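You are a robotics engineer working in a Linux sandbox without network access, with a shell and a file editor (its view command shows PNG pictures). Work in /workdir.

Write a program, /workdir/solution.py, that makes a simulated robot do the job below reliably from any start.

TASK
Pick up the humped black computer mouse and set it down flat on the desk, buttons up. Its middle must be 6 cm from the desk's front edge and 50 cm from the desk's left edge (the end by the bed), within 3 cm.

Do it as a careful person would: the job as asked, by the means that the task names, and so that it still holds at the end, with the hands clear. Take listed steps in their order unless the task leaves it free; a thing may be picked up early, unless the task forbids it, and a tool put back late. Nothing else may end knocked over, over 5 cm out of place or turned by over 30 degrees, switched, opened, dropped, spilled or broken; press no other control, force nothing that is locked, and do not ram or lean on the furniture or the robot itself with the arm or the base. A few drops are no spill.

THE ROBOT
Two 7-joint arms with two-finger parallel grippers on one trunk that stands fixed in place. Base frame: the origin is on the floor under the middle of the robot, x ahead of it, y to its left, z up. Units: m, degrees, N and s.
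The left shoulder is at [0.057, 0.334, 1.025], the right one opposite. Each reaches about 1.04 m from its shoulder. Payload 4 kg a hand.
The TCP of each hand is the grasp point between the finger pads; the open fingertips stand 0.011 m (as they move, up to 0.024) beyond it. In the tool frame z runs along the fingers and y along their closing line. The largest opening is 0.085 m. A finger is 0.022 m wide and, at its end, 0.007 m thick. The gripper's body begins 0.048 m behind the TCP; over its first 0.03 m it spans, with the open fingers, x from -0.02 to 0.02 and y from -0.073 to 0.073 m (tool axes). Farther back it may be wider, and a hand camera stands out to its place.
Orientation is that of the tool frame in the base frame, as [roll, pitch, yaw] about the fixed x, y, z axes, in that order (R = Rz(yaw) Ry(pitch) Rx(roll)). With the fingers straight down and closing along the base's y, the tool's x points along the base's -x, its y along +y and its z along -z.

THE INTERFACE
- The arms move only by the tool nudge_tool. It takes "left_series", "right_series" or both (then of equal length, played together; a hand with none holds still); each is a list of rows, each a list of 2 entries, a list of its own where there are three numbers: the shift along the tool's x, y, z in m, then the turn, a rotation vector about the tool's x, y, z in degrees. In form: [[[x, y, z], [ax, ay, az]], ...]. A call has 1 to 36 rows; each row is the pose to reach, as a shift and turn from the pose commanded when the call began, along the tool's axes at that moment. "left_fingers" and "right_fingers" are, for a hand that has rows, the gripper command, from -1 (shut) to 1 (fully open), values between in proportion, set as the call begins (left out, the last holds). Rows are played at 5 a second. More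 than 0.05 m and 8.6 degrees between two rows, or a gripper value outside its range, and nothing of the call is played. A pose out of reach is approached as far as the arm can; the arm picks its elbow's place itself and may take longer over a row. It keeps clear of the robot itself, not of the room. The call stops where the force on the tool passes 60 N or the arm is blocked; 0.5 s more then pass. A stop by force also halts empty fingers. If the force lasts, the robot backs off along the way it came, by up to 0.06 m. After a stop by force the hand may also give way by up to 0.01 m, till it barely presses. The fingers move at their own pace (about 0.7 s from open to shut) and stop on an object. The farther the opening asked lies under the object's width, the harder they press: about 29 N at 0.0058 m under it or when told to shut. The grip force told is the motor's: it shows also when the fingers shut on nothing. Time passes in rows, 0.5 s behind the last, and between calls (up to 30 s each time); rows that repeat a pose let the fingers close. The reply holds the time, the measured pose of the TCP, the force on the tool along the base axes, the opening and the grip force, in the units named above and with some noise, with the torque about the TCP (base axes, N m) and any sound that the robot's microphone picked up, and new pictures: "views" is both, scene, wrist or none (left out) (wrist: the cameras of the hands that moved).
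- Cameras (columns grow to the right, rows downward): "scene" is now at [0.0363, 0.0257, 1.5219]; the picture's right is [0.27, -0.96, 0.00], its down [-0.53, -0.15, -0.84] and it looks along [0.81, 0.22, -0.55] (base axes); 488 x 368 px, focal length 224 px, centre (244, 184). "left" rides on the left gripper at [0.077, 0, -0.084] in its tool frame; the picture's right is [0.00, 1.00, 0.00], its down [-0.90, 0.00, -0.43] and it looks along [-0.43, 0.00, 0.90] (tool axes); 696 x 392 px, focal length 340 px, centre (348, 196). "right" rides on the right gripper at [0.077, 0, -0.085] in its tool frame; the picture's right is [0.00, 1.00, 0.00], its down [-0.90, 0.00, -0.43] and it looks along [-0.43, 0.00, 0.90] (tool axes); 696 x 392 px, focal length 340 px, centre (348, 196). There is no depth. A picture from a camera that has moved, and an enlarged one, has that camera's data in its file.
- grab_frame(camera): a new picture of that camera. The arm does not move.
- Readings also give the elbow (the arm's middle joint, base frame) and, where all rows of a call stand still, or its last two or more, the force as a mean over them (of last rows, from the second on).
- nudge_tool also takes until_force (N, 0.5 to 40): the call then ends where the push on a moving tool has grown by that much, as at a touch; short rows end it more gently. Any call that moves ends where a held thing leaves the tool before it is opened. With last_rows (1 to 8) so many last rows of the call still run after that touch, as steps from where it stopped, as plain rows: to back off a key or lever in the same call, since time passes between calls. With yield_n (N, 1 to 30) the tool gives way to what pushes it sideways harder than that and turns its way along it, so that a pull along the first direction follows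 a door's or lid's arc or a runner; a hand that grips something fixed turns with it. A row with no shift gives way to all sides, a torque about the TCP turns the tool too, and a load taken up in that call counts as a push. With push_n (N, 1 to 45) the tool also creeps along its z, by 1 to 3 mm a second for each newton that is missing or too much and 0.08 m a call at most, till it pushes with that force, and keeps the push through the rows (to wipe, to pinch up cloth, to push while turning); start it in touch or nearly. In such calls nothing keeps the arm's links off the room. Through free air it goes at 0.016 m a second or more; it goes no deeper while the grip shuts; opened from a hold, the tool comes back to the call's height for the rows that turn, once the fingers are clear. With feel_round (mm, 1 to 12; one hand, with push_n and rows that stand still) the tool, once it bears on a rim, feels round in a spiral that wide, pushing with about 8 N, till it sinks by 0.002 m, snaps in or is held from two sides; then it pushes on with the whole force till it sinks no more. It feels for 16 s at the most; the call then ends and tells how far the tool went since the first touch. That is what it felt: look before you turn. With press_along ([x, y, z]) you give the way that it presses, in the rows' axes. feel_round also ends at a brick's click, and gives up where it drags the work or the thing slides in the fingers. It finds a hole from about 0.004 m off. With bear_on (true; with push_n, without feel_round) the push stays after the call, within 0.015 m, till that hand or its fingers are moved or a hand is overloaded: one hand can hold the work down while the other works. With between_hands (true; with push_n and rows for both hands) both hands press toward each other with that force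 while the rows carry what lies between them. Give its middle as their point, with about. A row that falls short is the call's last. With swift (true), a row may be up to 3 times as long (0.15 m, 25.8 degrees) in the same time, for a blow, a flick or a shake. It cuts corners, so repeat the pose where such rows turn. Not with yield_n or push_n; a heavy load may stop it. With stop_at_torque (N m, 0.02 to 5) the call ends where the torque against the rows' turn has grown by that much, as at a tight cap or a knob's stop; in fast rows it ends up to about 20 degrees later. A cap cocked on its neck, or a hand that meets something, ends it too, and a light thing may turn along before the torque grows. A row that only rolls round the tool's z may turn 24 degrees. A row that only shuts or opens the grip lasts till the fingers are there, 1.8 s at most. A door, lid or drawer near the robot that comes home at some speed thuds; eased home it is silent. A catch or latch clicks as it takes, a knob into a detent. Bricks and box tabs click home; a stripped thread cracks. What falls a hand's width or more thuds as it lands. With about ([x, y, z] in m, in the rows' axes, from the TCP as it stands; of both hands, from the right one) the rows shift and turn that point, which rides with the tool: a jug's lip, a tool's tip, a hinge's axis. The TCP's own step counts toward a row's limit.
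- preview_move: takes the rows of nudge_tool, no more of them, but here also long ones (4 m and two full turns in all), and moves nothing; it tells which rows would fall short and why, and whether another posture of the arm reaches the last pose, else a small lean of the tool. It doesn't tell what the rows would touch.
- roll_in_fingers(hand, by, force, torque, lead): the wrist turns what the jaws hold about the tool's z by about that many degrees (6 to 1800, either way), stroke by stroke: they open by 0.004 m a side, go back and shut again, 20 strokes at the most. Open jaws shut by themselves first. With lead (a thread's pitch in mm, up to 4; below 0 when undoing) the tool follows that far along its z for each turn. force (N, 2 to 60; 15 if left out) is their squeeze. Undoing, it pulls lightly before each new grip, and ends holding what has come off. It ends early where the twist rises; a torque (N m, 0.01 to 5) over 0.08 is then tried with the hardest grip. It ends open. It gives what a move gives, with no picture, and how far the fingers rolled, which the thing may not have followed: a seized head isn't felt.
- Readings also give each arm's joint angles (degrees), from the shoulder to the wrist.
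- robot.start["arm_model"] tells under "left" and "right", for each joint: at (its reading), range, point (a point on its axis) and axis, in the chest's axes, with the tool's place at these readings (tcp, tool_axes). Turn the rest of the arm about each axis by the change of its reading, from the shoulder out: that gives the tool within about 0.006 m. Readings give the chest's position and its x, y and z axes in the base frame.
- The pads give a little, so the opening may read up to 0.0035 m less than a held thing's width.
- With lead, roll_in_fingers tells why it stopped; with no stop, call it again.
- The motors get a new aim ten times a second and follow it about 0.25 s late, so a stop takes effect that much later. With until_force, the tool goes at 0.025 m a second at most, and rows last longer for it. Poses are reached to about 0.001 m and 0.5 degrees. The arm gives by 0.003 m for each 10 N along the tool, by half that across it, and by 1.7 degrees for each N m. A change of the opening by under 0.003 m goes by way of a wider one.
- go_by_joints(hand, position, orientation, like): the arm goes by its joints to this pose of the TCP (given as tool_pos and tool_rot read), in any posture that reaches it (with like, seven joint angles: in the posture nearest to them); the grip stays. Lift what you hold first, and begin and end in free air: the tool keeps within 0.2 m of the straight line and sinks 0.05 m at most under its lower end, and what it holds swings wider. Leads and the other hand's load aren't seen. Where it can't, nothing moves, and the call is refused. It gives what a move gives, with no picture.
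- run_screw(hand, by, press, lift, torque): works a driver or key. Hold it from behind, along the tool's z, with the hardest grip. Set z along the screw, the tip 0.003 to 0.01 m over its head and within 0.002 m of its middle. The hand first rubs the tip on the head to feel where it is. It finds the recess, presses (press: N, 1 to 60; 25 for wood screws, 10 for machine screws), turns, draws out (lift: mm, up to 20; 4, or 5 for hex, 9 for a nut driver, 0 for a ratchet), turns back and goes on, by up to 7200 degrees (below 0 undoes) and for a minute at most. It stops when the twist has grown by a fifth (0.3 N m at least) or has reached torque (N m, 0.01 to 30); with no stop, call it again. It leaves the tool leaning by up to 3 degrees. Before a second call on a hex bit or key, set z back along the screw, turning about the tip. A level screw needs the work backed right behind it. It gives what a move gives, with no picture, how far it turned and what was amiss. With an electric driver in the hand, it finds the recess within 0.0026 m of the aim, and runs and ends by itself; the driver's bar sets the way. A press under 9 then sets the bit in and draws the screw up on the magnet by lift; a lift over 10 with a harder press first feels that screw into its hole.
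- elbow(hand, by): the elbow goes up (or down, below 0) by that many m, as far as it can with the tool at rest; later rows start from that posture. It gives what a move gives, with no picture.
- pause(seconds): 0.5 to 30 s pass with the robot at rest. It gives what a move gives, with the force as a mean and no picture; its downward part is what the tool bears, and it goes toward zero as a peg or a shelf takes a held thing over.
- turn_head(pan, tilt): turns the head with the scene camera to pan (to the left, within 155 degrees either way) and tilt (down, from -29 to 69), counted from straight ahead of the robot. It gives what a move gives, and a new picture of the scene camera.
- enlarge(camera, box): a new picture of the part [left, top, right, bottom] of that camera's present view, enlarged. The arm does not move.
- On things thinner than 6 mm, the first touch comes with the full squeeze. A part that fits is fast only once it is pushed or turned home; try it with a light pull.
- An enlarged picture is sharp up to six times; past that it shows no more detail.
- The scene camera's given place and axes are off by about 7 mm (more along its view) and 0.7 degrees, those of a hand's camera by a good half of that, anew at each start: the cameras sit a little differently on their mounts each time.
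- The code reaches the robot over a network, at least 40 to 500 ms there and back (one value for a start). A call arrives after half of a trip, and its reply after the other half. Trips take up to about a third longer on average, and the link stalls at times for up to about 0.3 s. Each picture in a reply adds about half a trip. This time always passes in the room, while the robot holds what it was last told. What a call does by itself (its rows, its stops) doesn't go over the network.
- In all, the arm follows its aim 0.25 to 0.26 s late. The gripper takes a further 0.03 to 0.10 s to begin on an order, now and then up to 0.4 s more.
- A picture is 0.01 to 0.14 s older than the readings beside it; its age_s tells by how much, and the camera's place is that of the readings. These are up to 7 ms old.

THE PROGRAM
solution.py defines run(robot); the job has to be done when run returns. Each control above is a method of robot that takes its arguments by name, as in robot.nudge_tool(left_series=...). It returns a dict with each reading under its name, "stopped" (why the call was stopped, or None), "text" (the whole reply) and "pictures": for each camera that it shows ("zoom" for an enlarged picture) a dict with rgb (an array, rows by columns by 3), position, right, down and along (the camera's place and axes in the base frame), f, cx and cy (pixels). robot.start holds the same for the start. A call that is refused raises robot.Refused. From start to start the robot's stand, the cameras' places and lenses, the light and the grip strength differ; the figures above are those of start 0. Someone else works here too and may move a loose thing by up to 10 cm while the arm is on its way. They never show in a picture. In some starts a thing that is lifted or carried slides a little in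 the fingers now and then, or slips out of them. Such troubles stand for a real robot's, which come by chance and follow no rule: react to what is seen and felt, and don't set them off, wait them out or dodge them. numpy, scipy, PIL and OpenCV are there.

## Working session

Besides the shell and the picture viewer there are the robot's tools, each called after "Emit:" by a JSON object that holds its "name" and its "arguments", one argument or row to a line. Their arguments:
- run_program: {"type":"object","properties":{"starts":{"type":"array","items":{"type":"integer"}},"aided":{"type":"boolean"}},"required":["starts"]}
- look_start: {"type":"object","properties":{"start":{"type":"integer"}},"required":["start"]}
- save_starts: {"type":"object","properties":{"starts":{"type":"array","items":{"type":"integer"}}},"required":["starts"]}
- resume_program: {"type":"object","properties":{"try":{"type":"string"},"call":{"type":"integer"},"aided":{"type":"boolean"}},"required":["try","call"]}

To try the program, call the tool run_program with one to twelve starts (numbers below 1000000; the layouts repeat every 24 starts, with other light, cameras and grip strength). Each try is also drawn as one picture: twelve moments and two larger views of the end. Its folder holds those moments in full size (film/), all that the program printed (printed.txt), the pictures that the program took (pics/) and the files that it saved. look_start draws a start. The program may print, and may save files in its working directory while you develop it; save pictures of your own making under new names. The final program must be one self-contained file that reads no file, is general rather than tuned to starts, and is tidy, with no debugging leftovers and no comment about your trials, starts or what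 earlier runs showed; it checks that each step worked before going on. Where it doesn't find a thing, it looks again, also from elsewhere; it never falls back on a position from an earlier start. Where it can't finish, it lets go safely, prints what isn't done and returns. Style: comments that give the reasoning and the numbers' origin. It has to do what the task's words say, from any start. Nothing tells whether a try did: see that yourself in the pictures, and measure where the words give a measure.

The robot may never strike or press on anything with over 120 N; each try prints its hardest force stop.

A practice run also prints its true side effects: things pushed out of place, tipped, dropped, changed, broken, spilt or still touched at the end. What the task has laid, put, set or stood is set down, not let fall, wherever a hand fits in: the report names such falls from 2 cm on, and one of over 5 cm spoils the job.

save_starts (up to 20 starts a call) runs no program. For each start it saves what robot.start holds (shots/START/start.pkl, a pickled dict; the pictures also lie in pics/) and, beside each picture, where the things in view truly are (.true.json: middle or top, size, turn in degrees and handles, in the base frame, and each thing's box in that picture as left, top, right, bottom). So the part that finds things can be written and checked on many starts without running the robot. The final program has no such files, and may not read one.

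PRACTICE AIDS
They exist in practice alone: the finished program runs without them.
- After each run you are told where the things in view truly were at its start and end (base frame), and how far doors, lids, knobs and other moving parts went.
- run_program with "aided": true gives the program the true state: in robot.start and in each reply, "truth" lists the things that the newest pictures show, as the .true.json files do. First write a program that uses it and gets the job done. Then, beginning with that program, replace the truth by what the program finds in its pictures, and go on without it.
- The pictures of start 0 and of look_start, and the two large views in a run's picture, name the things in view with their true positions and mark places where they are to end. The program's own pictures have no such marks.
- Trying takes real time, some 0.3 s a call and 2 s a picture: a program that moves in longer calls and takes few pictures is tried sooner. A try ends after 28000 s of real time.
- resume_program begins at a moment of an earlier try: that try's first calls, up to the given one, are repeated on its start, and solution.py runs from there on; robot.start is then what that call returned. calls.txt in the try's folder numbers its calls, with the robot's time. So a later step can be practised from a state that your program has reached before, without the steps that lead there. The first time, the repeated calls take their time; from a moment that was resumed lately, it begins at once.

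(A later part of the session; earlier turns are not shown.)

```bash
cd /workdir && cat solution.py
```

```text
"""Pick up the black mouse and set it down at its place on the desk.

The left hand does the job, since the desk's left end is on its side. Its camera measures the
desk's front and left edges and finds the mouse. The fingers take the mouse by its flanks, where
there is no button, carry it low over the desk and lower it until it bears. A last picture checks
the result. Lengths are in m and angles in radians, unless a name or a comment says otherwise.
"""
from collections import namedtuple
from itertools import combinations

import cv2
import numpy as np
from scipy import ndimage
from scipy.optimize import least_squares
from scipy.spatial.transform import Rotation

UP = np.array([0.0, 0.0, 1.0])

# The task's measures. It allows 0.03; most of that is kept for the errors of measuring.
FROM_FRONT, FROM_LEFT = 0.06, 0.50
CLOSE_ENOUGH = 0.012

# The mouse is 0.114 x 0.066 x 0.036. Its dark outline is that of an ellipsoid with these half
# axes and its middle this high over the desk; the glossy rim mirrors the desk, so it looks smaller.
MOUSE_WIDTH = 0.066
MOUSE_HALF_AXES = np.array([0.0555, 0.0318, 0.0216])
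MOUSE_WAIST = 0.0082
GOOD_MATCH = 0.6                        # share of the outline; other black things fit about half
SHADED_RIM = 0.007                      # the desk's rounded left edge faces away from the lamp

# The robot, from its description and arm model.
OPENING = 0.085
FINGER_HALF_WIDTH = 0.011
FINGERTIP = 0.011                       # beyond the TCP, when open
FINGER_STRIP = (0.044, 0.0496), (-0.026, 0.010)   # an open finger's side, less the pad: tool y, z
SHOULDER = np.array([0.057, 0.334, 1.025])
WRIST_TO_TCP = 0.31
WRIST_REACH = 0.715                     # upper arm and forearm make 0.735; the elbow stays bent

# Straight down the hand doesn't reach the desk, so it leans forward, camera on top. At 50 degrees
# the palm clears the mouse's buttons. A leaning pad's lowest corner is some 0.005 ahead of the TCP,
# so the TCP stays that much short of the mouse's middle. The second grip is for tight places: it
# keeps the camera 0.045 and the fingers 0.017 further from what stands behind, and reaches further.
Grip = namedtuple("Grip", "lean short")
GRIPS = Grip(np.radians(50), 0.005), Grip(np.radians(65), 0.022)
MOST_YAW = np.radians(50)               # turned further, the wrist would be over the desk's things
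MOST_SKEW = np.radians(25)              # at this skew the mouse takes 0.078 of the opening

# TCP places to look at the desk from, in the free air just ahead of the robot. They differ
# sideways, which gives the desk's height; two do as a rule. Any nearer or higher, the upper arm
# would pass through the vertical, after which the shoulder's first joint runs out of travel.
SURVEY_LEAN = np.radians(45)
SURVEY_PLACES = [(0.60, 0.35, 1.02), (0.60, 0.12, 1.02), (0.62, 0.50, 1.02),
                 (0.62, 0.24, 1.06), (0.62, 0.05, 1.06)]
# A place with over 0.2 of free air all round, and joint angles there that are far from their ends.
REST_PLACE, REST_POSTURE = (0.56, 0.20, 1.02), (70, 30, 70, 115, -60, 25, 40)
RIGHT_HAND_ASIDE = (0.42, -0.42, 1.05)  # out of the way of the left forearm

# A lift this high clears the small things on the desk. Should the mouse slip out, it falls less
# than 0.05, and the fingertips pass over its hump.
LIFT = 0.04
OVER_HUMP = 0.06                        # TCP height at which the fingertips clear the hump by 0.008
# The full squeeze comes 0.0058 under a thing's width. Asking for no less than this keeps the
# fingers from closing over the hump and flicking the mouse away if it slips.
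GRIP_OPENING = MOUSE_WIDTH - 0.012
ATTEMPTS = 8

Mouse = namedtuple("Mouse", "middle yaw match")
Sighting = namedtuple("Sighting", "eye yaw front_slope left_slope")


class CannotFinish(Exception):
    """The job can't be completed; the text says what isn't done."""


# ---------------------------------------------------------------- geometry

def heading(yaw):
    """The level unit vector at this yaw."""
    return np.array([np.cos(yaw), np.sin(yaw), 0.0])


def fold(yaw):
    """The same axis, as a yaw within a quarter turn of straight ahead."""
    return (yaw + np.pi / 2) % np.pi - np.pi / 2


def leaning(lean, yaw):
    """Tool orientation: fingers leaning toward yaw, closing line level, camera on top."""
    z = np.sin(lean) * heading(yaw) - np.cos(lean) * UP
    x = np.cos(lean) * heading(yaw) + np.sin(lean) * UP
    return Rotation.from_matrix(np.c_[x, np.cross(z, x), z])


def reachable_yaw(tcp, lean, wanted):
    """The yaw nearest to the wanted one with which the arm reaches tcp, or None."""
    for turn in sorted(np.radians(np.arange(-60, 61, 2)), key=abs):
        yaw = wanted + turn
        wrist = tcp - WRIST_TO_TCP * leaning(lean, yaw).apply(UP)
        if abs(yaw) <= MOST_YAW and np.linalg.norm(wrist - SHOULDER) <= WRIST_REACH:
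            return yaw
    return None


class Desk(namedtuple("Desk", "corner yaw")):
    """The front left corner of the desk's top, and the direction from its front to its back."""

    def point(self, from_front, from_left):
        return (self.corner + from_front * heading(self.yaw)
                + from_left * heading(self.yaw - np.pi / 2))

    def measures(self, point):
        """A point's distances from the front edge and from the left edge."""
        offset = point - self.corner
        return offset @ heading(self.yaw), offset @ heading(self.yaw - np.pi / 2)


# ---------------------------------------------------------------- pictures

class View:
    """A picture of the hand camera, with the camera's place and the tool's pose."""

    def __init__(self, reply, mount_error=(0, 0, 0)):
        picture = reply["pictures"]["left"]
        self.tcp, self.tool = tool_pose(reply, "left")
        self.eye = picture["position"] + self.tool.apply(mount_error)
        self.axes = np.array([picture["right"], picture["down"], picture["along"]], float)
        self.f, self.centre = picture["f"], np.array([picture["cx"], picture["cy"]])
        # Green tells the pale desk best from both the black mouse and the red-brown room.
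        self.green = cv2.GaussianBlur(picture["rgb"][..., 1].astype(np.float32), (0, 0), 0.8)

    def pixels(self, points):
        local = (points - self.eye) @ self.axes.T
        return self.centre + self.f * local[..., :2] / np.maximum(local[..., 2:], 1e-3)

    def at_pixels(self, pixels):
        """The brightness at these pixels; NaN outside the picture."""
        return ndimage.map_coordinates(self.green, [pixels[..., 1] - 0.5, pixels[..., 0] - 0.5],
                                       order=1, cval=np.nan)

    def at_points(self, points):
        return self.at_pixels(self.pixels(points))

    def level_grid(self, height, ahead, aside, cell=0.002):
        """Points of a level plane around the camera: rows run ahead, columns to the left."""
        x, y = np.meshgrid(self.eye[0] + np.arange(*ahead, cell),
                           self.eye[1] + np.arange(-aside, aside, cell), indexing="ij")
        return np.stack([x, y, np.full_like(x, height)], axis=-1)


def tool_pose(reply, hand):
    return (np.array(reply[hand + "_tool_pos"], float),
            Rotation.from_euler("xyz", reply[hand + "_tool_rot"], degrees=True))


def camera_mount_error(views):
    """How far the camera really sits from its stated place, in the tool's axes.

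    The mount can be off by 0.01, and the fingers pass the mouse with no more than that to spare.
    Each open finger shows the camera a pale strip whose place is known, so this looks for the
    shift at which both strips are framed by the sharpest fall in brightness.
    """
    (y0, y1), (z0, z1) = FINGER_STRIP
    ys, zs = np.linspace(y0 + 0.001, y1 - 0.001, 5), np.linspace(z0 + 0.002, z1 - 0.002, 8)

    def brightness(view, shifts, margin):
        frame = ([(y, z) for y in (y0 - margin, y1 + margin) for z in zs]
                 + [(y, z) for z in (z0 - margin, z1 + margin) for y in ys])
        points = np.array([(FINGER_HALF_WIDTH, side * y, z) for side in (-1, 1) for y, z in frame])
        shifted = (points - shifts[:, None]) @ view.tool.as_matrix().T
        return np.sqrt(view.at_points(view.tcp + shifted))

    best = np.zeros(3)
    for span, step, margin in ((0.018, 0.0015, 0.0015), (0.002, 0.00025, 0.0005)):
        steps = np.arange(-span, span + step / 2, step)
        shifts = best + np.stack(np.meshgrid(steps, steps, steps), axis=-1).reshape(-1, 3)
        falls = sum(np.nan_to_num(brightness(view, shifts, -margin)
                                  - brightness(view, shifts, margin)) for view in views)
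        best = shifts[falls.sum(axis=1).argmax()]
    return best


# ---------------------------------------------------------------- finding the desk

def onto_edge(view, points, outward):
    """Move points that are near the desk's edge to where its pale top begins to fall off."""
    steps = np.arange(-0.02, 0.02, 0.0005)
    profiles = view.at_points(points[:, None] + steps[:, None] * outward)
    whole = np.isfinite(profiles).all(axis=1)
    points, profiles = points[whole], profiles[whole]
    # The board's side is about half as bright as its top, so the level lies above the half.
    levels = 0.65 * profiles[:, :16].mean(axis=1) + 0.35 * profiles.min(axis=1)
    return points + steps[np.argmax(profiles < levels[:, None], axis=1), None] * outward


def straight_part(points):
    """The points on the line across the robot's front that holds most of them, and its yaw."""
    def on_line(yaw):
        runs = points @ heading(yaw)
        return np.abs(runs - np.median(runs)) <= 0.003

    line = points[max(map(on_line, np.radians(np.arange(-30, 30, 0.25))), key=np.sum)]
    return line, -np.arctan(np.polyfit(line[:, 1], line[:, 0], 1)[0])


def sight_desk(view):
    """Where the desk's front and left edges lie as seen from the camera, or None.

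    The picture is laid flat on a plane at a guessed height. A wrong guess only scales that top
    view, so its directions are true, and so are the slopes (level run per drop from the camera).
    """
    drop = 0.37
    grid = view.level_grid(view.eye[2] - drop, ahead=(0.0, 0.45), aside=0.5)
    top = view.at_points(grid)
    fingertips = view.pixels(view.tcp + view.tool.apply([FINGER_HALF_WIDTH, 0, FINGERTIP]))
    valid = np.isfinite(top) & (view.pixels(grid)[..., 1] < fingertips[1] - 12)

    # The desk is what is pale and large; the opening takes off cords and specks.
    level, _ = cv2.threshold(top[valid].astype(np.uint8), 0, 255, cv2.THRESH_OTSU)
    labels, count = ndimage.label(ndimage.binary_opening(valid & (top > level), np.ones((4, 4))))
    if count == 0:
        return None
    sizes = np.bincount(labels.ravel())[1:]
    pale = np.isin(labels, 1 + np.flatnonzero(sizes > 0.1 * sizes.max()))
    in_full_view = ndimage.binary_erosion(valid, iterations=3)

    # Front edge: the line that most of the nearest pale points lie on, 0.2 of it at least.
    nearest = grid[pale & in_full_view & (np.cumsum(pale, axis=0) == 1)]
    nearest = onto_edge(view, nearest, -heading(0))
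    if len(nearest) < 100:
        return None
    line, yaw = straight_part(nearest)
    if len(line) < 100:
        return None
    back, left = heading(yaw), heading(yaw + np.pi / 2)
    front = np.median(line @ back)

    # Left edge: the leftmost pale points, past the round corner and before the things behind.
    strip = np.abs(grid @ back - front - 0.045) < 0.03
    ends = grid[pale & in_full_view & strip & (np.cumsum(pale[:, ::-1], axis=1)[:, ::-1] == 1)]
    ends = onto_edge(view, ends, left) @ left
    if len(ends) < 20 or np.percentile(np.abs(ends - np.median(ends)), 75) > 0.003:
        return None
    return Sighting(view.eye, yaw, (front - view.eye @ back) / drop,
                    (np.median(ends) - view.eye @ left) / drop)


def locate_desk(first, second):
    """The desk from two sightings, or None if they are too alike or don't fit together."""
    eyes, yaws, front_slopes, left_slopes = map(np.array, zip(first, second))
    if np.ptp(yaws) > np.radians(3) or np.ptp(left_slopes) < 0.25:
        return None
    back, left = heading(yaws.mean()), heading(yaws.mean() + np.pi / 2)
    # The two sight lines to the left edge cross at the height of the desk's top.
    end, height = np.linalg.solve(np.c_[np.ones(2), left_slopes],
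                                  eyes @ left + left_slopes * eyes[:, 2])
    drops = eyes[:, 2] - height
    fronts = eyes @ back + front_slopes * drops
    if np.ptp(fronts) > 0.015 or not (0.2 < drops.min() and drops.max() < 0.7):
        return None
    return Desk(fronts.mean() * back + (end + SHADED_RIM) * left + height * UP, yaws.mean())


# ---------------------------------------------------------------- finding the mouse

def mouse_outline(view, middle, yaw):
    """Pixels along the outline that the mouse would show, and their outward normals."""
    axes = np.c_[heading(yaw), heading(yaw + np.pi / 2), UP] * MOUSE_HALF_AXES
    # In these axes the mouse is a unit ball, and the outline is a circle on it.
    eye = np.linalg.solve(axes, view.eye - middle)
    distance = np.linalg.norm(eye)
    toward = eye / distance
    u = np.cross(toward, [0, 1, 0])
    u /= np.linalg.norm(u)
    angles = np.linspace(0, 2 * np.pi, 90, endpoint=False)[:, None]
    circle = toward / distance + np.sqrt(1 - distance ** -2) * (
        np.cos(angles) * u + np.sin(angles) * np.cross(toward, u))
    pixels = view.pixels(middle + circle @ axes.T)
    tangents = np.roll(pixels, -1, axis=0) - np.roll(pixels, 1, axis=0)
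    normals = tangents[:, ::-1] * [1, -1] / np.linalg.norm(tangents, axis=1, keepdims=True)
    return pixels, normals * np.sign(np.sum(normals * (pixels - pixels.mean(axis=0))))


def fit_mouse(view, middle, yaw):
    """Draw the outline onto the dark-to-pale edges near a guess; its size tells the height.

    Returns None unless half of the outline that is in the picture lies on such edges. More can't
    be asked: the shell mirrors the screen, and it merges with black things behind it.
    """
    depth = (middle - view.eye) @ view.axes[2]
    if depth < 0.07:                    # no room for it in front of the lens
        return None
    scale = view.f / depth              # pixels per m
    guess = state = np.r_[middle, yaw]
    leeway = np.array([0.03, 0.03, 0.025, 1.0])

    def misses(state):
        pixels = mouse_outline(view, state[:3], state[3])[0]
        return np.sum((pixels - edges) * normals, axis=1)[clear] / scale

    def residuals(state):
        # From afar the size tells little, so the guessed height counts as one more point.
        return np.r_[misses(state), state[2] - guess[2]]

    for reach in (0.010, 0.010, 0.006, 0.004, 0.003):
        pixels, normals = mouse_outline(view, state[:3], state[3])
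        steps = np.arange(-reach, reach, 0.0003) * scale
        inner, outer = (np.sqrt(view.at_pixels(
            pixels[:, None] + normals[:, None] * (steps + gap * scale)[:, None]))
            for gap in (-0.0012, 0.0012))
< truncated lines 311-337 >
... along = np.tensordot(heading(yaw)[:2], offsets, 1)
        across = np.tensordot(heading(yaw + np.pi / 2)[:2], offsets, 1)
        outside = np.hypot(along / MOUSE_HALF_AXES[0], across / MOUSE_HALF_AXES[1]) > 1.1
        outward = np.gradient(cv2.GaussianBlur(outside.astype(float), (0, 0), 1.8))
        votes.append(sum(cv2.filter2D(s, -1, o) for s, o in zip(slopes, outward)))
    best, best_yaw = np.max(votes, axis=0), yaws[np.argmax(votes, axis=0)]
    peaks = (best == ndimage.maximum_filter(best, 15)) & (np.minimum(*desk.measures(grid)) > 0)

    # Tyres and the monitor's foot are black too and get votes, but their outlines don't fit.
    ranked = np.argsort(-best[peaks])[:4]
    fits = [fit_mouse(view, middle, yaw)
            for middle, yaw in zip(grid[peaks][ranked], best_yaw[peaks][ranked])]
    return max((fit for fit in fits if fit and fit.match >= GOOD_MATCH),
               key=lambda fit: fit.match, default=None)


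def follow_mouse(view, last):
    """The mouse anew, if it still lies where it was last seen; else None.

    Fits from different places agree to 0.008 and 5 degrees; well beyond that, it has been moved.
    """
    seen = fit_mouse(view, last.middle, last.yaw)
    still = (seen and np.linalg.norm((seen.middle - last.middle)[:2]) < 0.012
             and abs(fold(seen.yaw - last.yaw)) < np.radians(10))
    return seen if still else None


# ---------------------------------------------------------------- moving the hand

def rows_between(start, end, step):
    """Rows for a straight move between two poses, with about step and at most 8 degrees in each."""
    shift = start[1].inv().apply(end[0] - start[0])
    turn = (start[1].inv() * end[1]).as_rotvec(degrees=True)
    count = int(np.ceil(max(np.linalg.norm(shift) / step, np.linalg.norm(turn) / 8, 1)))
    return even_rows(shift, turn, min(count, 34))       # a call takes 36, and two are for settling


def even_rows(shift, turn, count):
    return [[(shift * k / count).tolist(), (turn * k / count).tolist()]
            for k in range(1, count + 1)]


class Hand:
    """The left hand. Rows count from the commanded pose, so that pose is kept in aim."""

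    def __init__(self, robot):
        self.robot = robot
        self.reply = robot.start
        self.aim = tool_pose(self.reply, "left")
        self.mount_error = np.zeros(3)
        self.fell_short = False         # a move missed its end though nothing was in the way

    @property
    def tcp(self):
        return self.aim[0]

    def make_ready(self):
        """Open the fingers and roll the camera to the far side, while the right hand makes room."""
        tcp, tool = self.aim
        roll = (tool.inv() * leaning(0, 0)).as_euler("xyz", degrees=True)[2]
        last_joint = self.reply["left_joint angles"][6]
        roll = min(roll - 360, roll, roll + 360, key=lambda angle: abs(last_joint + angle))
        right_tcp, right_tool = tool_pose(self.reply, "right")
        aside = right_tool.inv().apply(RIGHT_HAND_ASIDE - right_tcp)
        count = int(np.ceil(max(abs(roll) / 20, np.linalg.norm(aside) / 0.045, 1)))
        self.reply = self.robot.nudge_tool(left_series=even_rows(np.zeros(3), roll * UP, count),
                                           right_series=even_rows(aside, np.zeros(3), count),
                                           left_fingers=1)
        if not self.arrived_at(tcp, tool * Rotation.from_rotvec(roll * UP, degrees=True)):
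            raise CannotFinish("the arms could not be made ready; the mouse has not been moved")

    def arrived_at(self, tcp, tool):
        """Whether the last call ended at this pose. If not, the aim is where the hand stopped."""
        measured = tool_pose(self.reply, "left")
        arrived = (not self.reply["stopped"] and np.linalg.norm(measured[0] - tcp) < 0.008
                   and (measured[1].inv() * tool).magnitude() < np.radians(4))
        self.aim = (tcp, tool) if arrived else measured
        self.fell_short |= not (arrived or self.reply["stopped"])
        return arrived

    def move(self, tcp, tool=None, step=0.04, **options):
        """Go straight to a pose and say whether the hand got there. Two rows let it settle."""
        end = (np.array(tcp, float), self.aim[1] if tool is None else tool)
        rows = rows_between(self.aim, end, step)
        self.reply = self.robot.nudge_tool(left_series=rows + 2 * rows[-1:], **options)
        return self.arrived_at(*end)

    def feel_toward(self, tcp, force):
        """Creep toward a place at 0.015 a second, until something pushes back with this force."""
        self.move(tcp, step=0.003, until_force=force)

    def unwind(self):
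        """Take the arm back to a posture in which all its joints have travel left."""
        tool = leaning(SURVEY_LEAN, 0)
        if self.move(REST_PLACE, tool):
            self.reply = self.robot.go_by_joints(
                hand="left", position=list(REST_PLACE), like=list(REST_POSTURE),
                orientation=tool.as_euler("xyz", degrees=True).tolist())
            self.fell_short = not self.arrived_at(*self.aim)

    def set_opening(self, opening):
        self.reply = self.robot.nudge_tool(left_series=[[[0, 0, 0], [0, 0, 0]]],
                                           left_fingers=2 * opening / OPENING - 1)
        self.arrived_at(*self.aim)

    def holds_mouse(self):
        """Empty fingers go on to the opening asked and then no longer press."""
        return (GRIP_OPENING + 0.004 < self.reply["left_grip_width"] < 0.078
                and self.reply["left_gripper_force"] > 5)

    def picture(self):
        """A new picture of the hand's camera, with the readings of where the hand rests."""
        return {**self.reply, "pictures": self.robot.grab_frame(camera="left")["pictures"]}

    def look(self):
        return View(self.picture(), self.mount_error)


# ---------------------------------------------------------------- the job

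class Job:
    def __init__(self, robot):
        self.hand = Hand(robot)
        self.desk = None
        self.grip, self.other_grip = GRIPS
        self.grip_height = None         # of the TCP, with the held mouse standing on the desk

    @property
    def goal(self):
        return self.desk.point(FROM_FRONT, FROM_LEFT)

    def do(self):
        self.hand.make_ready()
        self.survey()
        mouse = self.search()
        for _ in range(ATTEMPTS):
            placed = self.reach_round(mouse) and self.pick_up() and self.carry()
            self.let_go()
            if self.hand.fell_short:
                self.hand.unwind()
            mouse = self.search()
            if placed and self.in_place(mouse) and self.hand_is_clear():
                return mouse
        raise CannotFinish("the mouse has not been set down flat at its place; it lies "
                           + self.describe(mouse))

    def survey(self):
        """Look at the desk's corner from new places until two of the pictures agree on it."""
        replies = []
        for place in SURVEY_PLACES:
            self.hand.move(place, leaning(SURVEY_LEAN, 0))
            replies.append(self.hand.picture())
            if len(replies) < 2:
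                continue
            self.hand.mount_error = camera_mount_error([View(reply) for reply in replies])
            sightings = [sight_desk(View(reply, self.hand.mount_error)) for reply in replies]
            for pair in combinations(filter(None, sightings), 2):
                self.desk = locate_desk(*pair)
                if self.desk:
                    return
        raise CannotFinish("the desk's edges were not found; the mouse has not been moved")

    def search(self):
        """Find the mouse from where the hand is, else from places along the desk's front."""
        mouse = find_mouse(self.hand.look(), self.desk)
        for from_left, height in ((0.35, 0.20), (0.55, 0.20), (0.15, 0.20), (0.40, 0.32)):
            if mouse:
                break
            self.hand.move(self.desk.point(-0.12, from_left) + height * UP,
                           leaning(SURVEY_LEAN, self.desk.yaw))
            mouse = find_mouse(self.hand.look(), self.desk)
        if not mouse:
            raise CannotFinish("the mouse is not to be seen on the desk, so it is not at its place")
        return mouse

    def pose_at(self, middle, yaw, height):
        """The tool's pose at this height over the desk for a mouse whose middle is given."""
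        tcp = middle - self.grip.short * heading(yaw)
        return np.r_[tcp[:2], self.desk.corner[2] + height], leaning(self.grip.lean, yaw)

    def yaw_at(self, middle, wanted):
        """The hand's yaw for a mouse at this place, as near to the wanted one as it reaches."""
        return reachable_yaw(self.pose_at(middle, wanted, 0.02)[0], self.grip.lean, wanted)

    def yaw_to_take(self, mouse):
        """The yaw to take the mouse with, in a grip that reaches both the mouse and its place."""
        for _ in GRIPS:
            yaw = self.yaw_at(mouse.middle, mouse.yaw)
            if (yaw is not None and abs(yaw - mouse.yaw) <= MOST_SKEW
                    and self.yaw_at(self.goal, self.desk.yaw) is not None):
                return yaw
            self.change_grip()
        raise CannotFinish("the hand can't take the mouse or can't reach its place; it lies "
                           + self.describe(mouse))

    def change_grip(self):
        self.grip, self.other_grip = self.other_grip, self.grip

    def lookout(self, tcp, yaw):
        """A place to watch tcp from: 0.12 over the desk and in front of all that stands on it."""
        back = max(0.065, self.desk.measures(tcp)[0] + 0.02)
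        return np.r_[(tcp - back * heading(yaw))[:2], self.desk.corner[2] + 0.12]

    def reach_round(self, mouse):
        """Bring the open fingers down on both sides of the mouse; say whether they got there.

        The aim comes from the lookout, the nearest place that shows the whole outline. Someone may
        move the mouse meanwhile, so a new picture at each stage makes sure that it is still there.
        """
        yaw = self.yaw_to_take(mouse)
        tcp, tool = self.pose_at(mouse.middle, yaw, OVER_HUMP)
        if not self.hand.move(self.lookout(tcp, yaw), tool):
            return self.obstructed()
        mouse = self.look_again(mouse)
        if not mouse:
            return False

        yaw = self.yaw_to_take(mouse)
        tcp, tool = self.pose_at(mouse.middle, yaw, OVER_HUMP)
        if not self.hand.move(tcp, tool, step=0.005, until_force=6):
            return self.obstructed()
        if not self.look_again(mouse):
            return False

        # The mouse is widest low down, so the fingertips feel their way to the desk itself. The
        # pictures give its height to about 0.004; a touch well above that is on something else.
        lean = self.grip.lean
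        tips = FINGERTIP * np.cos(lean) + FINGER_HALF_WIDTH * np.sin(lean)      # under the TCP
        self.hand.feel_toward(self.pose_at(mouse.middle, yaw, tips - 0.008)[0], force=4)
        level = self.hand.tcp[2] - tips
        if level > self.desk.corner[2] + 0.007:
            return self.obstructed()
        self.desk = self.desk._replace(corner=np.r_[self.desk.corner[:2], level])

        # Closing on the mouse lengthens the fingers by 0.007; they then clear the desk by 0.002.
        if not self.hand.move(self.hand.tcp + (0.007 * np.cos(lean) + 0.002) * UP):
            return self.obstructed()
        return bool(self.look_again(mouse))

    def look_again(self, mouse):
        seen = follow_mouse(self.hand.look(), mouse)
        if not seen:
            print("The mouse is not where it was last seen; looking for it again.")
        return seen

    def obstructed(self):
        print("The hand did not get to the mouse; trying another grip.")
        self.change_grip()
        return False

    def pick_up(self):
        self.grip_height = self.hand.tcp[2]
        self.hand.set_opening(GRIP_OPENING)
        lifted = self.hand.holds_mouse() and self.hand.move(self.hand.tcp + LIFT * UP, step=0.01)
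        return self.still_held() and lifted

    def carry(self):
        """Carry the mouse to its place, square to the desk if the arm reaches so, and lower it."""
        yaw = self.yaw_at(self.goal, self.desk.yaw)
        height = self.grip_height - self.desk.corner[2] + LIFT
        arrived = self.hand.move(*self.pose_at(self.goal, yaw, height), step=0.02)
        if not (self.still_held() and arrived):
            return False
        # The mouse may have slid in the fingers, so aim by where it is seen to be.
        seen = fit_mouse(self.hand.look(), self.goal + (LIFT + MOUSE_WAIST) * UP, yaw)
        correction = (self.goal - seen.middle)[:2] if seen else np.zeros(2)
        self.lower(self.hand.tcp[:2] + correction)
        return self.still_held()

    def still_held(self):
        held = self.hand.holds_mouse()
        if not held:
            print("The mouse is not in the fingers; picking it up again.")
        return held

    def lower(self, spot):
        """Lower the mouse over spot until the desk bears it."""
        below = np.r_[spot, self.grip_height - 0.006]
        self.hand.feel_toward(below, force=3)
        # A mouse that has swung between the pads meets the desk early, with one end. A firmer
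        # push swings it level, so that it doesn't fall when the fingers open.
        if self.hand.holds_mouse() and self.hand.tcp[2] > self.grip_height + 0.003:
            self.hand.feel_toward(below, force=8)

    def let_go(self):
        """Set down what is still held, open the fingers, and draw the hand up and back."""
        if self.hand.holds_mouse() and self.hand.tcp[2] > self.grip_height + 0.003:
            self.lower(self.hand.tcp[:2])
        if self.hand.reply["left_grip_width"] < OPENING - 0.003:
            self.hand.set_opening(OPENING)
        if self.desk and not self.hand_is_clear():
            ahead = self.hand.aim[1].apply(UP)
            self.hand.move(self.lookout(self.hand.tcp, np.arctan2(ahead[1], ahead[0])), step=0.02)

    def hand_is_clear(self):
        return self.hand.tcp[2] > self.desk.corner[2] + 0.1

    def in_place(self, mouse):
        """Whether the mouse lies flat at its place.

        Its waist is seen to within 0.006; propped on something or on its back, it lies higher.
        """
        miss = mouse.middle - (self.goal + MOUSE_WAIST * UP)
        return np.linalg.norm(miss[:2]) < CLOSE_ENOUGH and abs(miss[2]) < 0.008

    def describe(self, mouse):
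        from_front, from_left = self.desk.measures(mouse.middle)
        return (f"{100 * from_front:.1f} cm from the front edge and "
                f"{100 * from_left:.1f} cm from the left edge")


def run(robot):
    job = Job(robot)
    try:
        print(f"Done: the mouse lies flat, {job.describe(job.do())}.")
    except (CannotFinish, robot.Refused) as trouble:
        print(f"Not done: {trouble}.")
        job.let_go()
```

View /workdir/runs/016_start104/film.png

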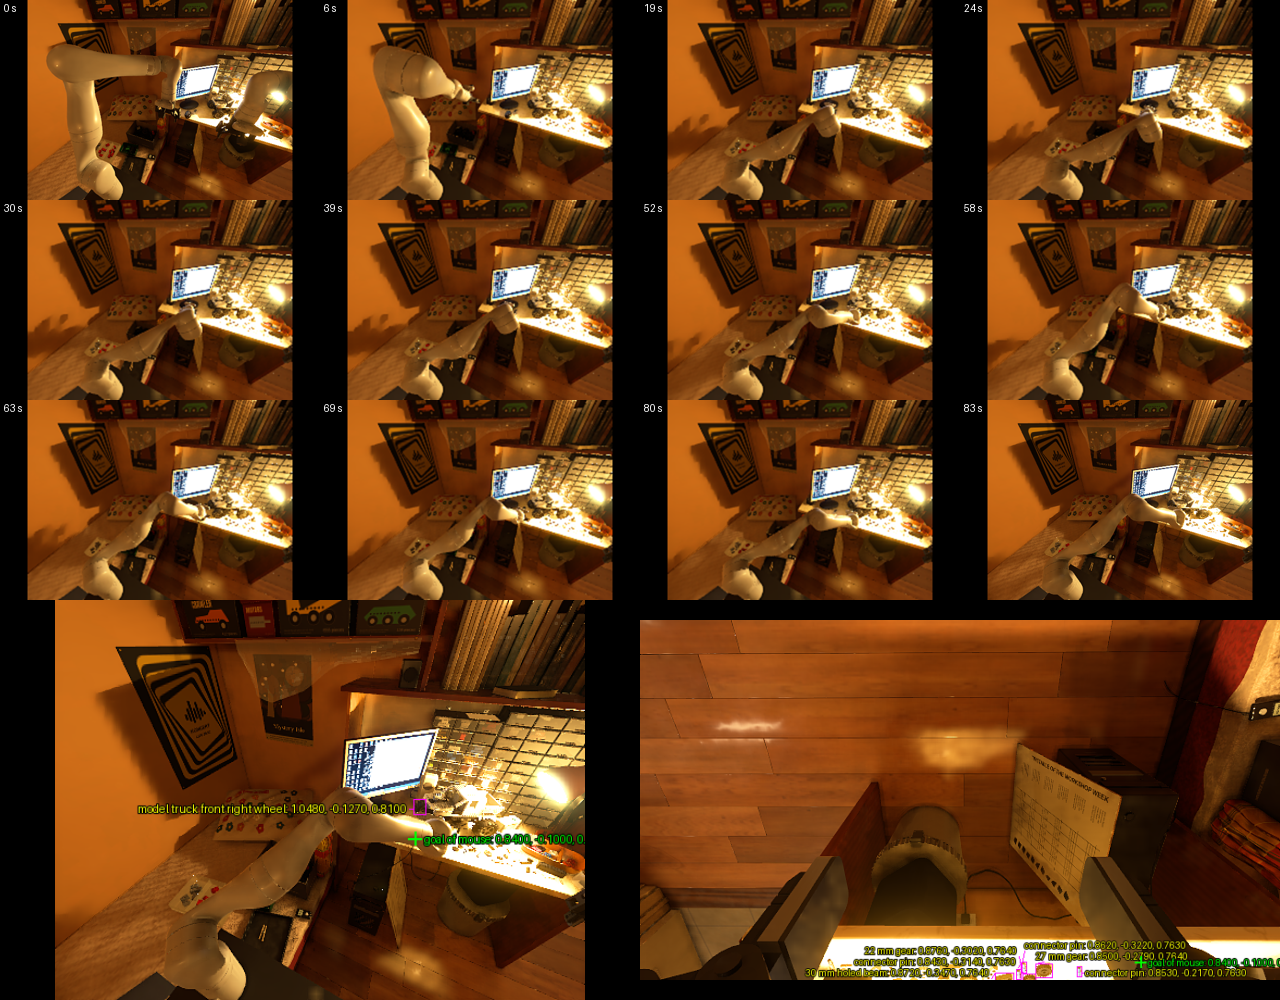

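```bash
cd /workdir && cat runs/016_start104/calls.txt | cut -c1-220; sed -n 305,340p solution.py
```

```text
1 3.4 s nudge_tool
2 6.3 s nudge_tool
3 6.5 s grab_frame
4 8.9 s nudge_tool
5 9.0 s grab_frame
6 10.3 s grab_frame
7 13.4 s nudge_tool
8 13.6 s grab_frame
9 18.4 s nudge_tool
10 18.6 s grab_frame
11 23.0 s nudge_tool
12 24.3 s nudge_tool
13 24.5 s grab_frame
14 25.9 s nudge_tool
15 28.1 s nudge_tool
16 29.4 s nudge_tool
17 31.5 s nudge_tool
18 31.7 s grab_frame
19 33.9 s nudge_tool
20 34.0 s grab_frame
21 38.9 s nudge_tool
22 39.1 s grab_frame
23 43.7 s nudge_tool
24 45.0 s nudge_tool
25 45.1 s grab_frame
26 46.6 s nudge_tool
27 48.7 s nudge_tool
28 52.0 s nudge_tool
29 53.3 s nudge_tool
30 55.4 s nudge_tool
31 55.6 s grab_frame
32 57.8 s nudge_tool
33 57.9 s grab_frame
34 63.0 s nudge_tool
35 63.2 s grab_frame
36 67.7 s nudge_tool
37 69.0 s nudge_tool
38 69.2 s grab_frame
39 70.7 s nudge_tool
40 72.8 s nudge_tool
41 74.5 s nudge_tool
42 74.7 s grab_frame
43 79.0 s nudge_tool
44 80.1 s nudge_tool
45 82.6 s nudge_tool
46 82.8 s grab_frame
    for reach in (0.010, 0.010, 0.006, 0.004, 0.003):
        pixels, normals = mouse_outline(view, state[:3], state[3])
        steps = np.arange(-reach, reach, 0.0003) * scale
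        inner, outer = (np.sqrt(view.at_pixels(
            pixels[:, None] + normals[:, None] * (steps + gap * scale)[:, None]))
            for gap in (-0.0012, 0.0012))
        rise = np.nan_to_num(outer - inner)
        edges = pixels + normals * steps[rise.argmax(axis=1), None]
        clear = rise.max(axis=1) > 1.0  # above the picture's grain and the desk's veins
        if clear.sum() < 20:
            return None
        state = least_squares(residuals, state, loss="soft_l1", f_scale=0.001, x_scale=leeway,
                              bounds=(guess - leeway, guess + leeway)).x
    match = np.sum(np.abs(misses(state)) < 0.0015) / len(pixels)
    in_picture = np.isfinite(view.at_pixels(pixels)).mean()
    return Mouse(state[:3], fold(state[3]), match) if match >= in_picture / 2 else None


def find_mouse(view, desk):
    """Search all of the desk that the picture shows. None if nothing has the mouse's outline."""
    cell = 0.002
    grid = view.level_grid(desk.corner[2] + MOUSE_WAIST, ahead=(-0.1, 0.45), aside=0.4, cell=cell)
    top = np.sqrt(view.at_points(grid)).astype(np.float32)
    slopes = np.nan_to_num(np.gradient(cv2.GaussianBlur(top, (0, 0), 1.2)))
    slopes /= np.hypot(*slopes) + 0.3   # the direction counts, so that shade matters little

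    # Vote for ellipses on whose rim the brightness rises outward. The rim is soft and a tenth too
    # large, since the hump spreads the outline when it is seen aslant.
    offsets = np.mgrid[-36:37, -36:37] * cell
    yaws = np.radians(np.arange(-90, 90, 15))
    votes = []
    for yaw in yaws:
        along = np.tensordot(heading(yaw)[:2], offsets, 1)
        across = np.tensordot(heading(yaw + np.pi / 2)[:2], offsets, 1)
        outside = np.hypot(along / MOUSE_HALF_AXES[0], across / MOUSE_HALF_AXES[1]) > 1.1
        outward = np.gradient(cv2.GaussianBlur(outside.astype(float), (0, 0), 1.8))
```

```bash
cd /workdir && ls runs/016_start104/pics | tail -4
```

```text
054_left.json
054_left.png
059_left.json
059_left.png
```

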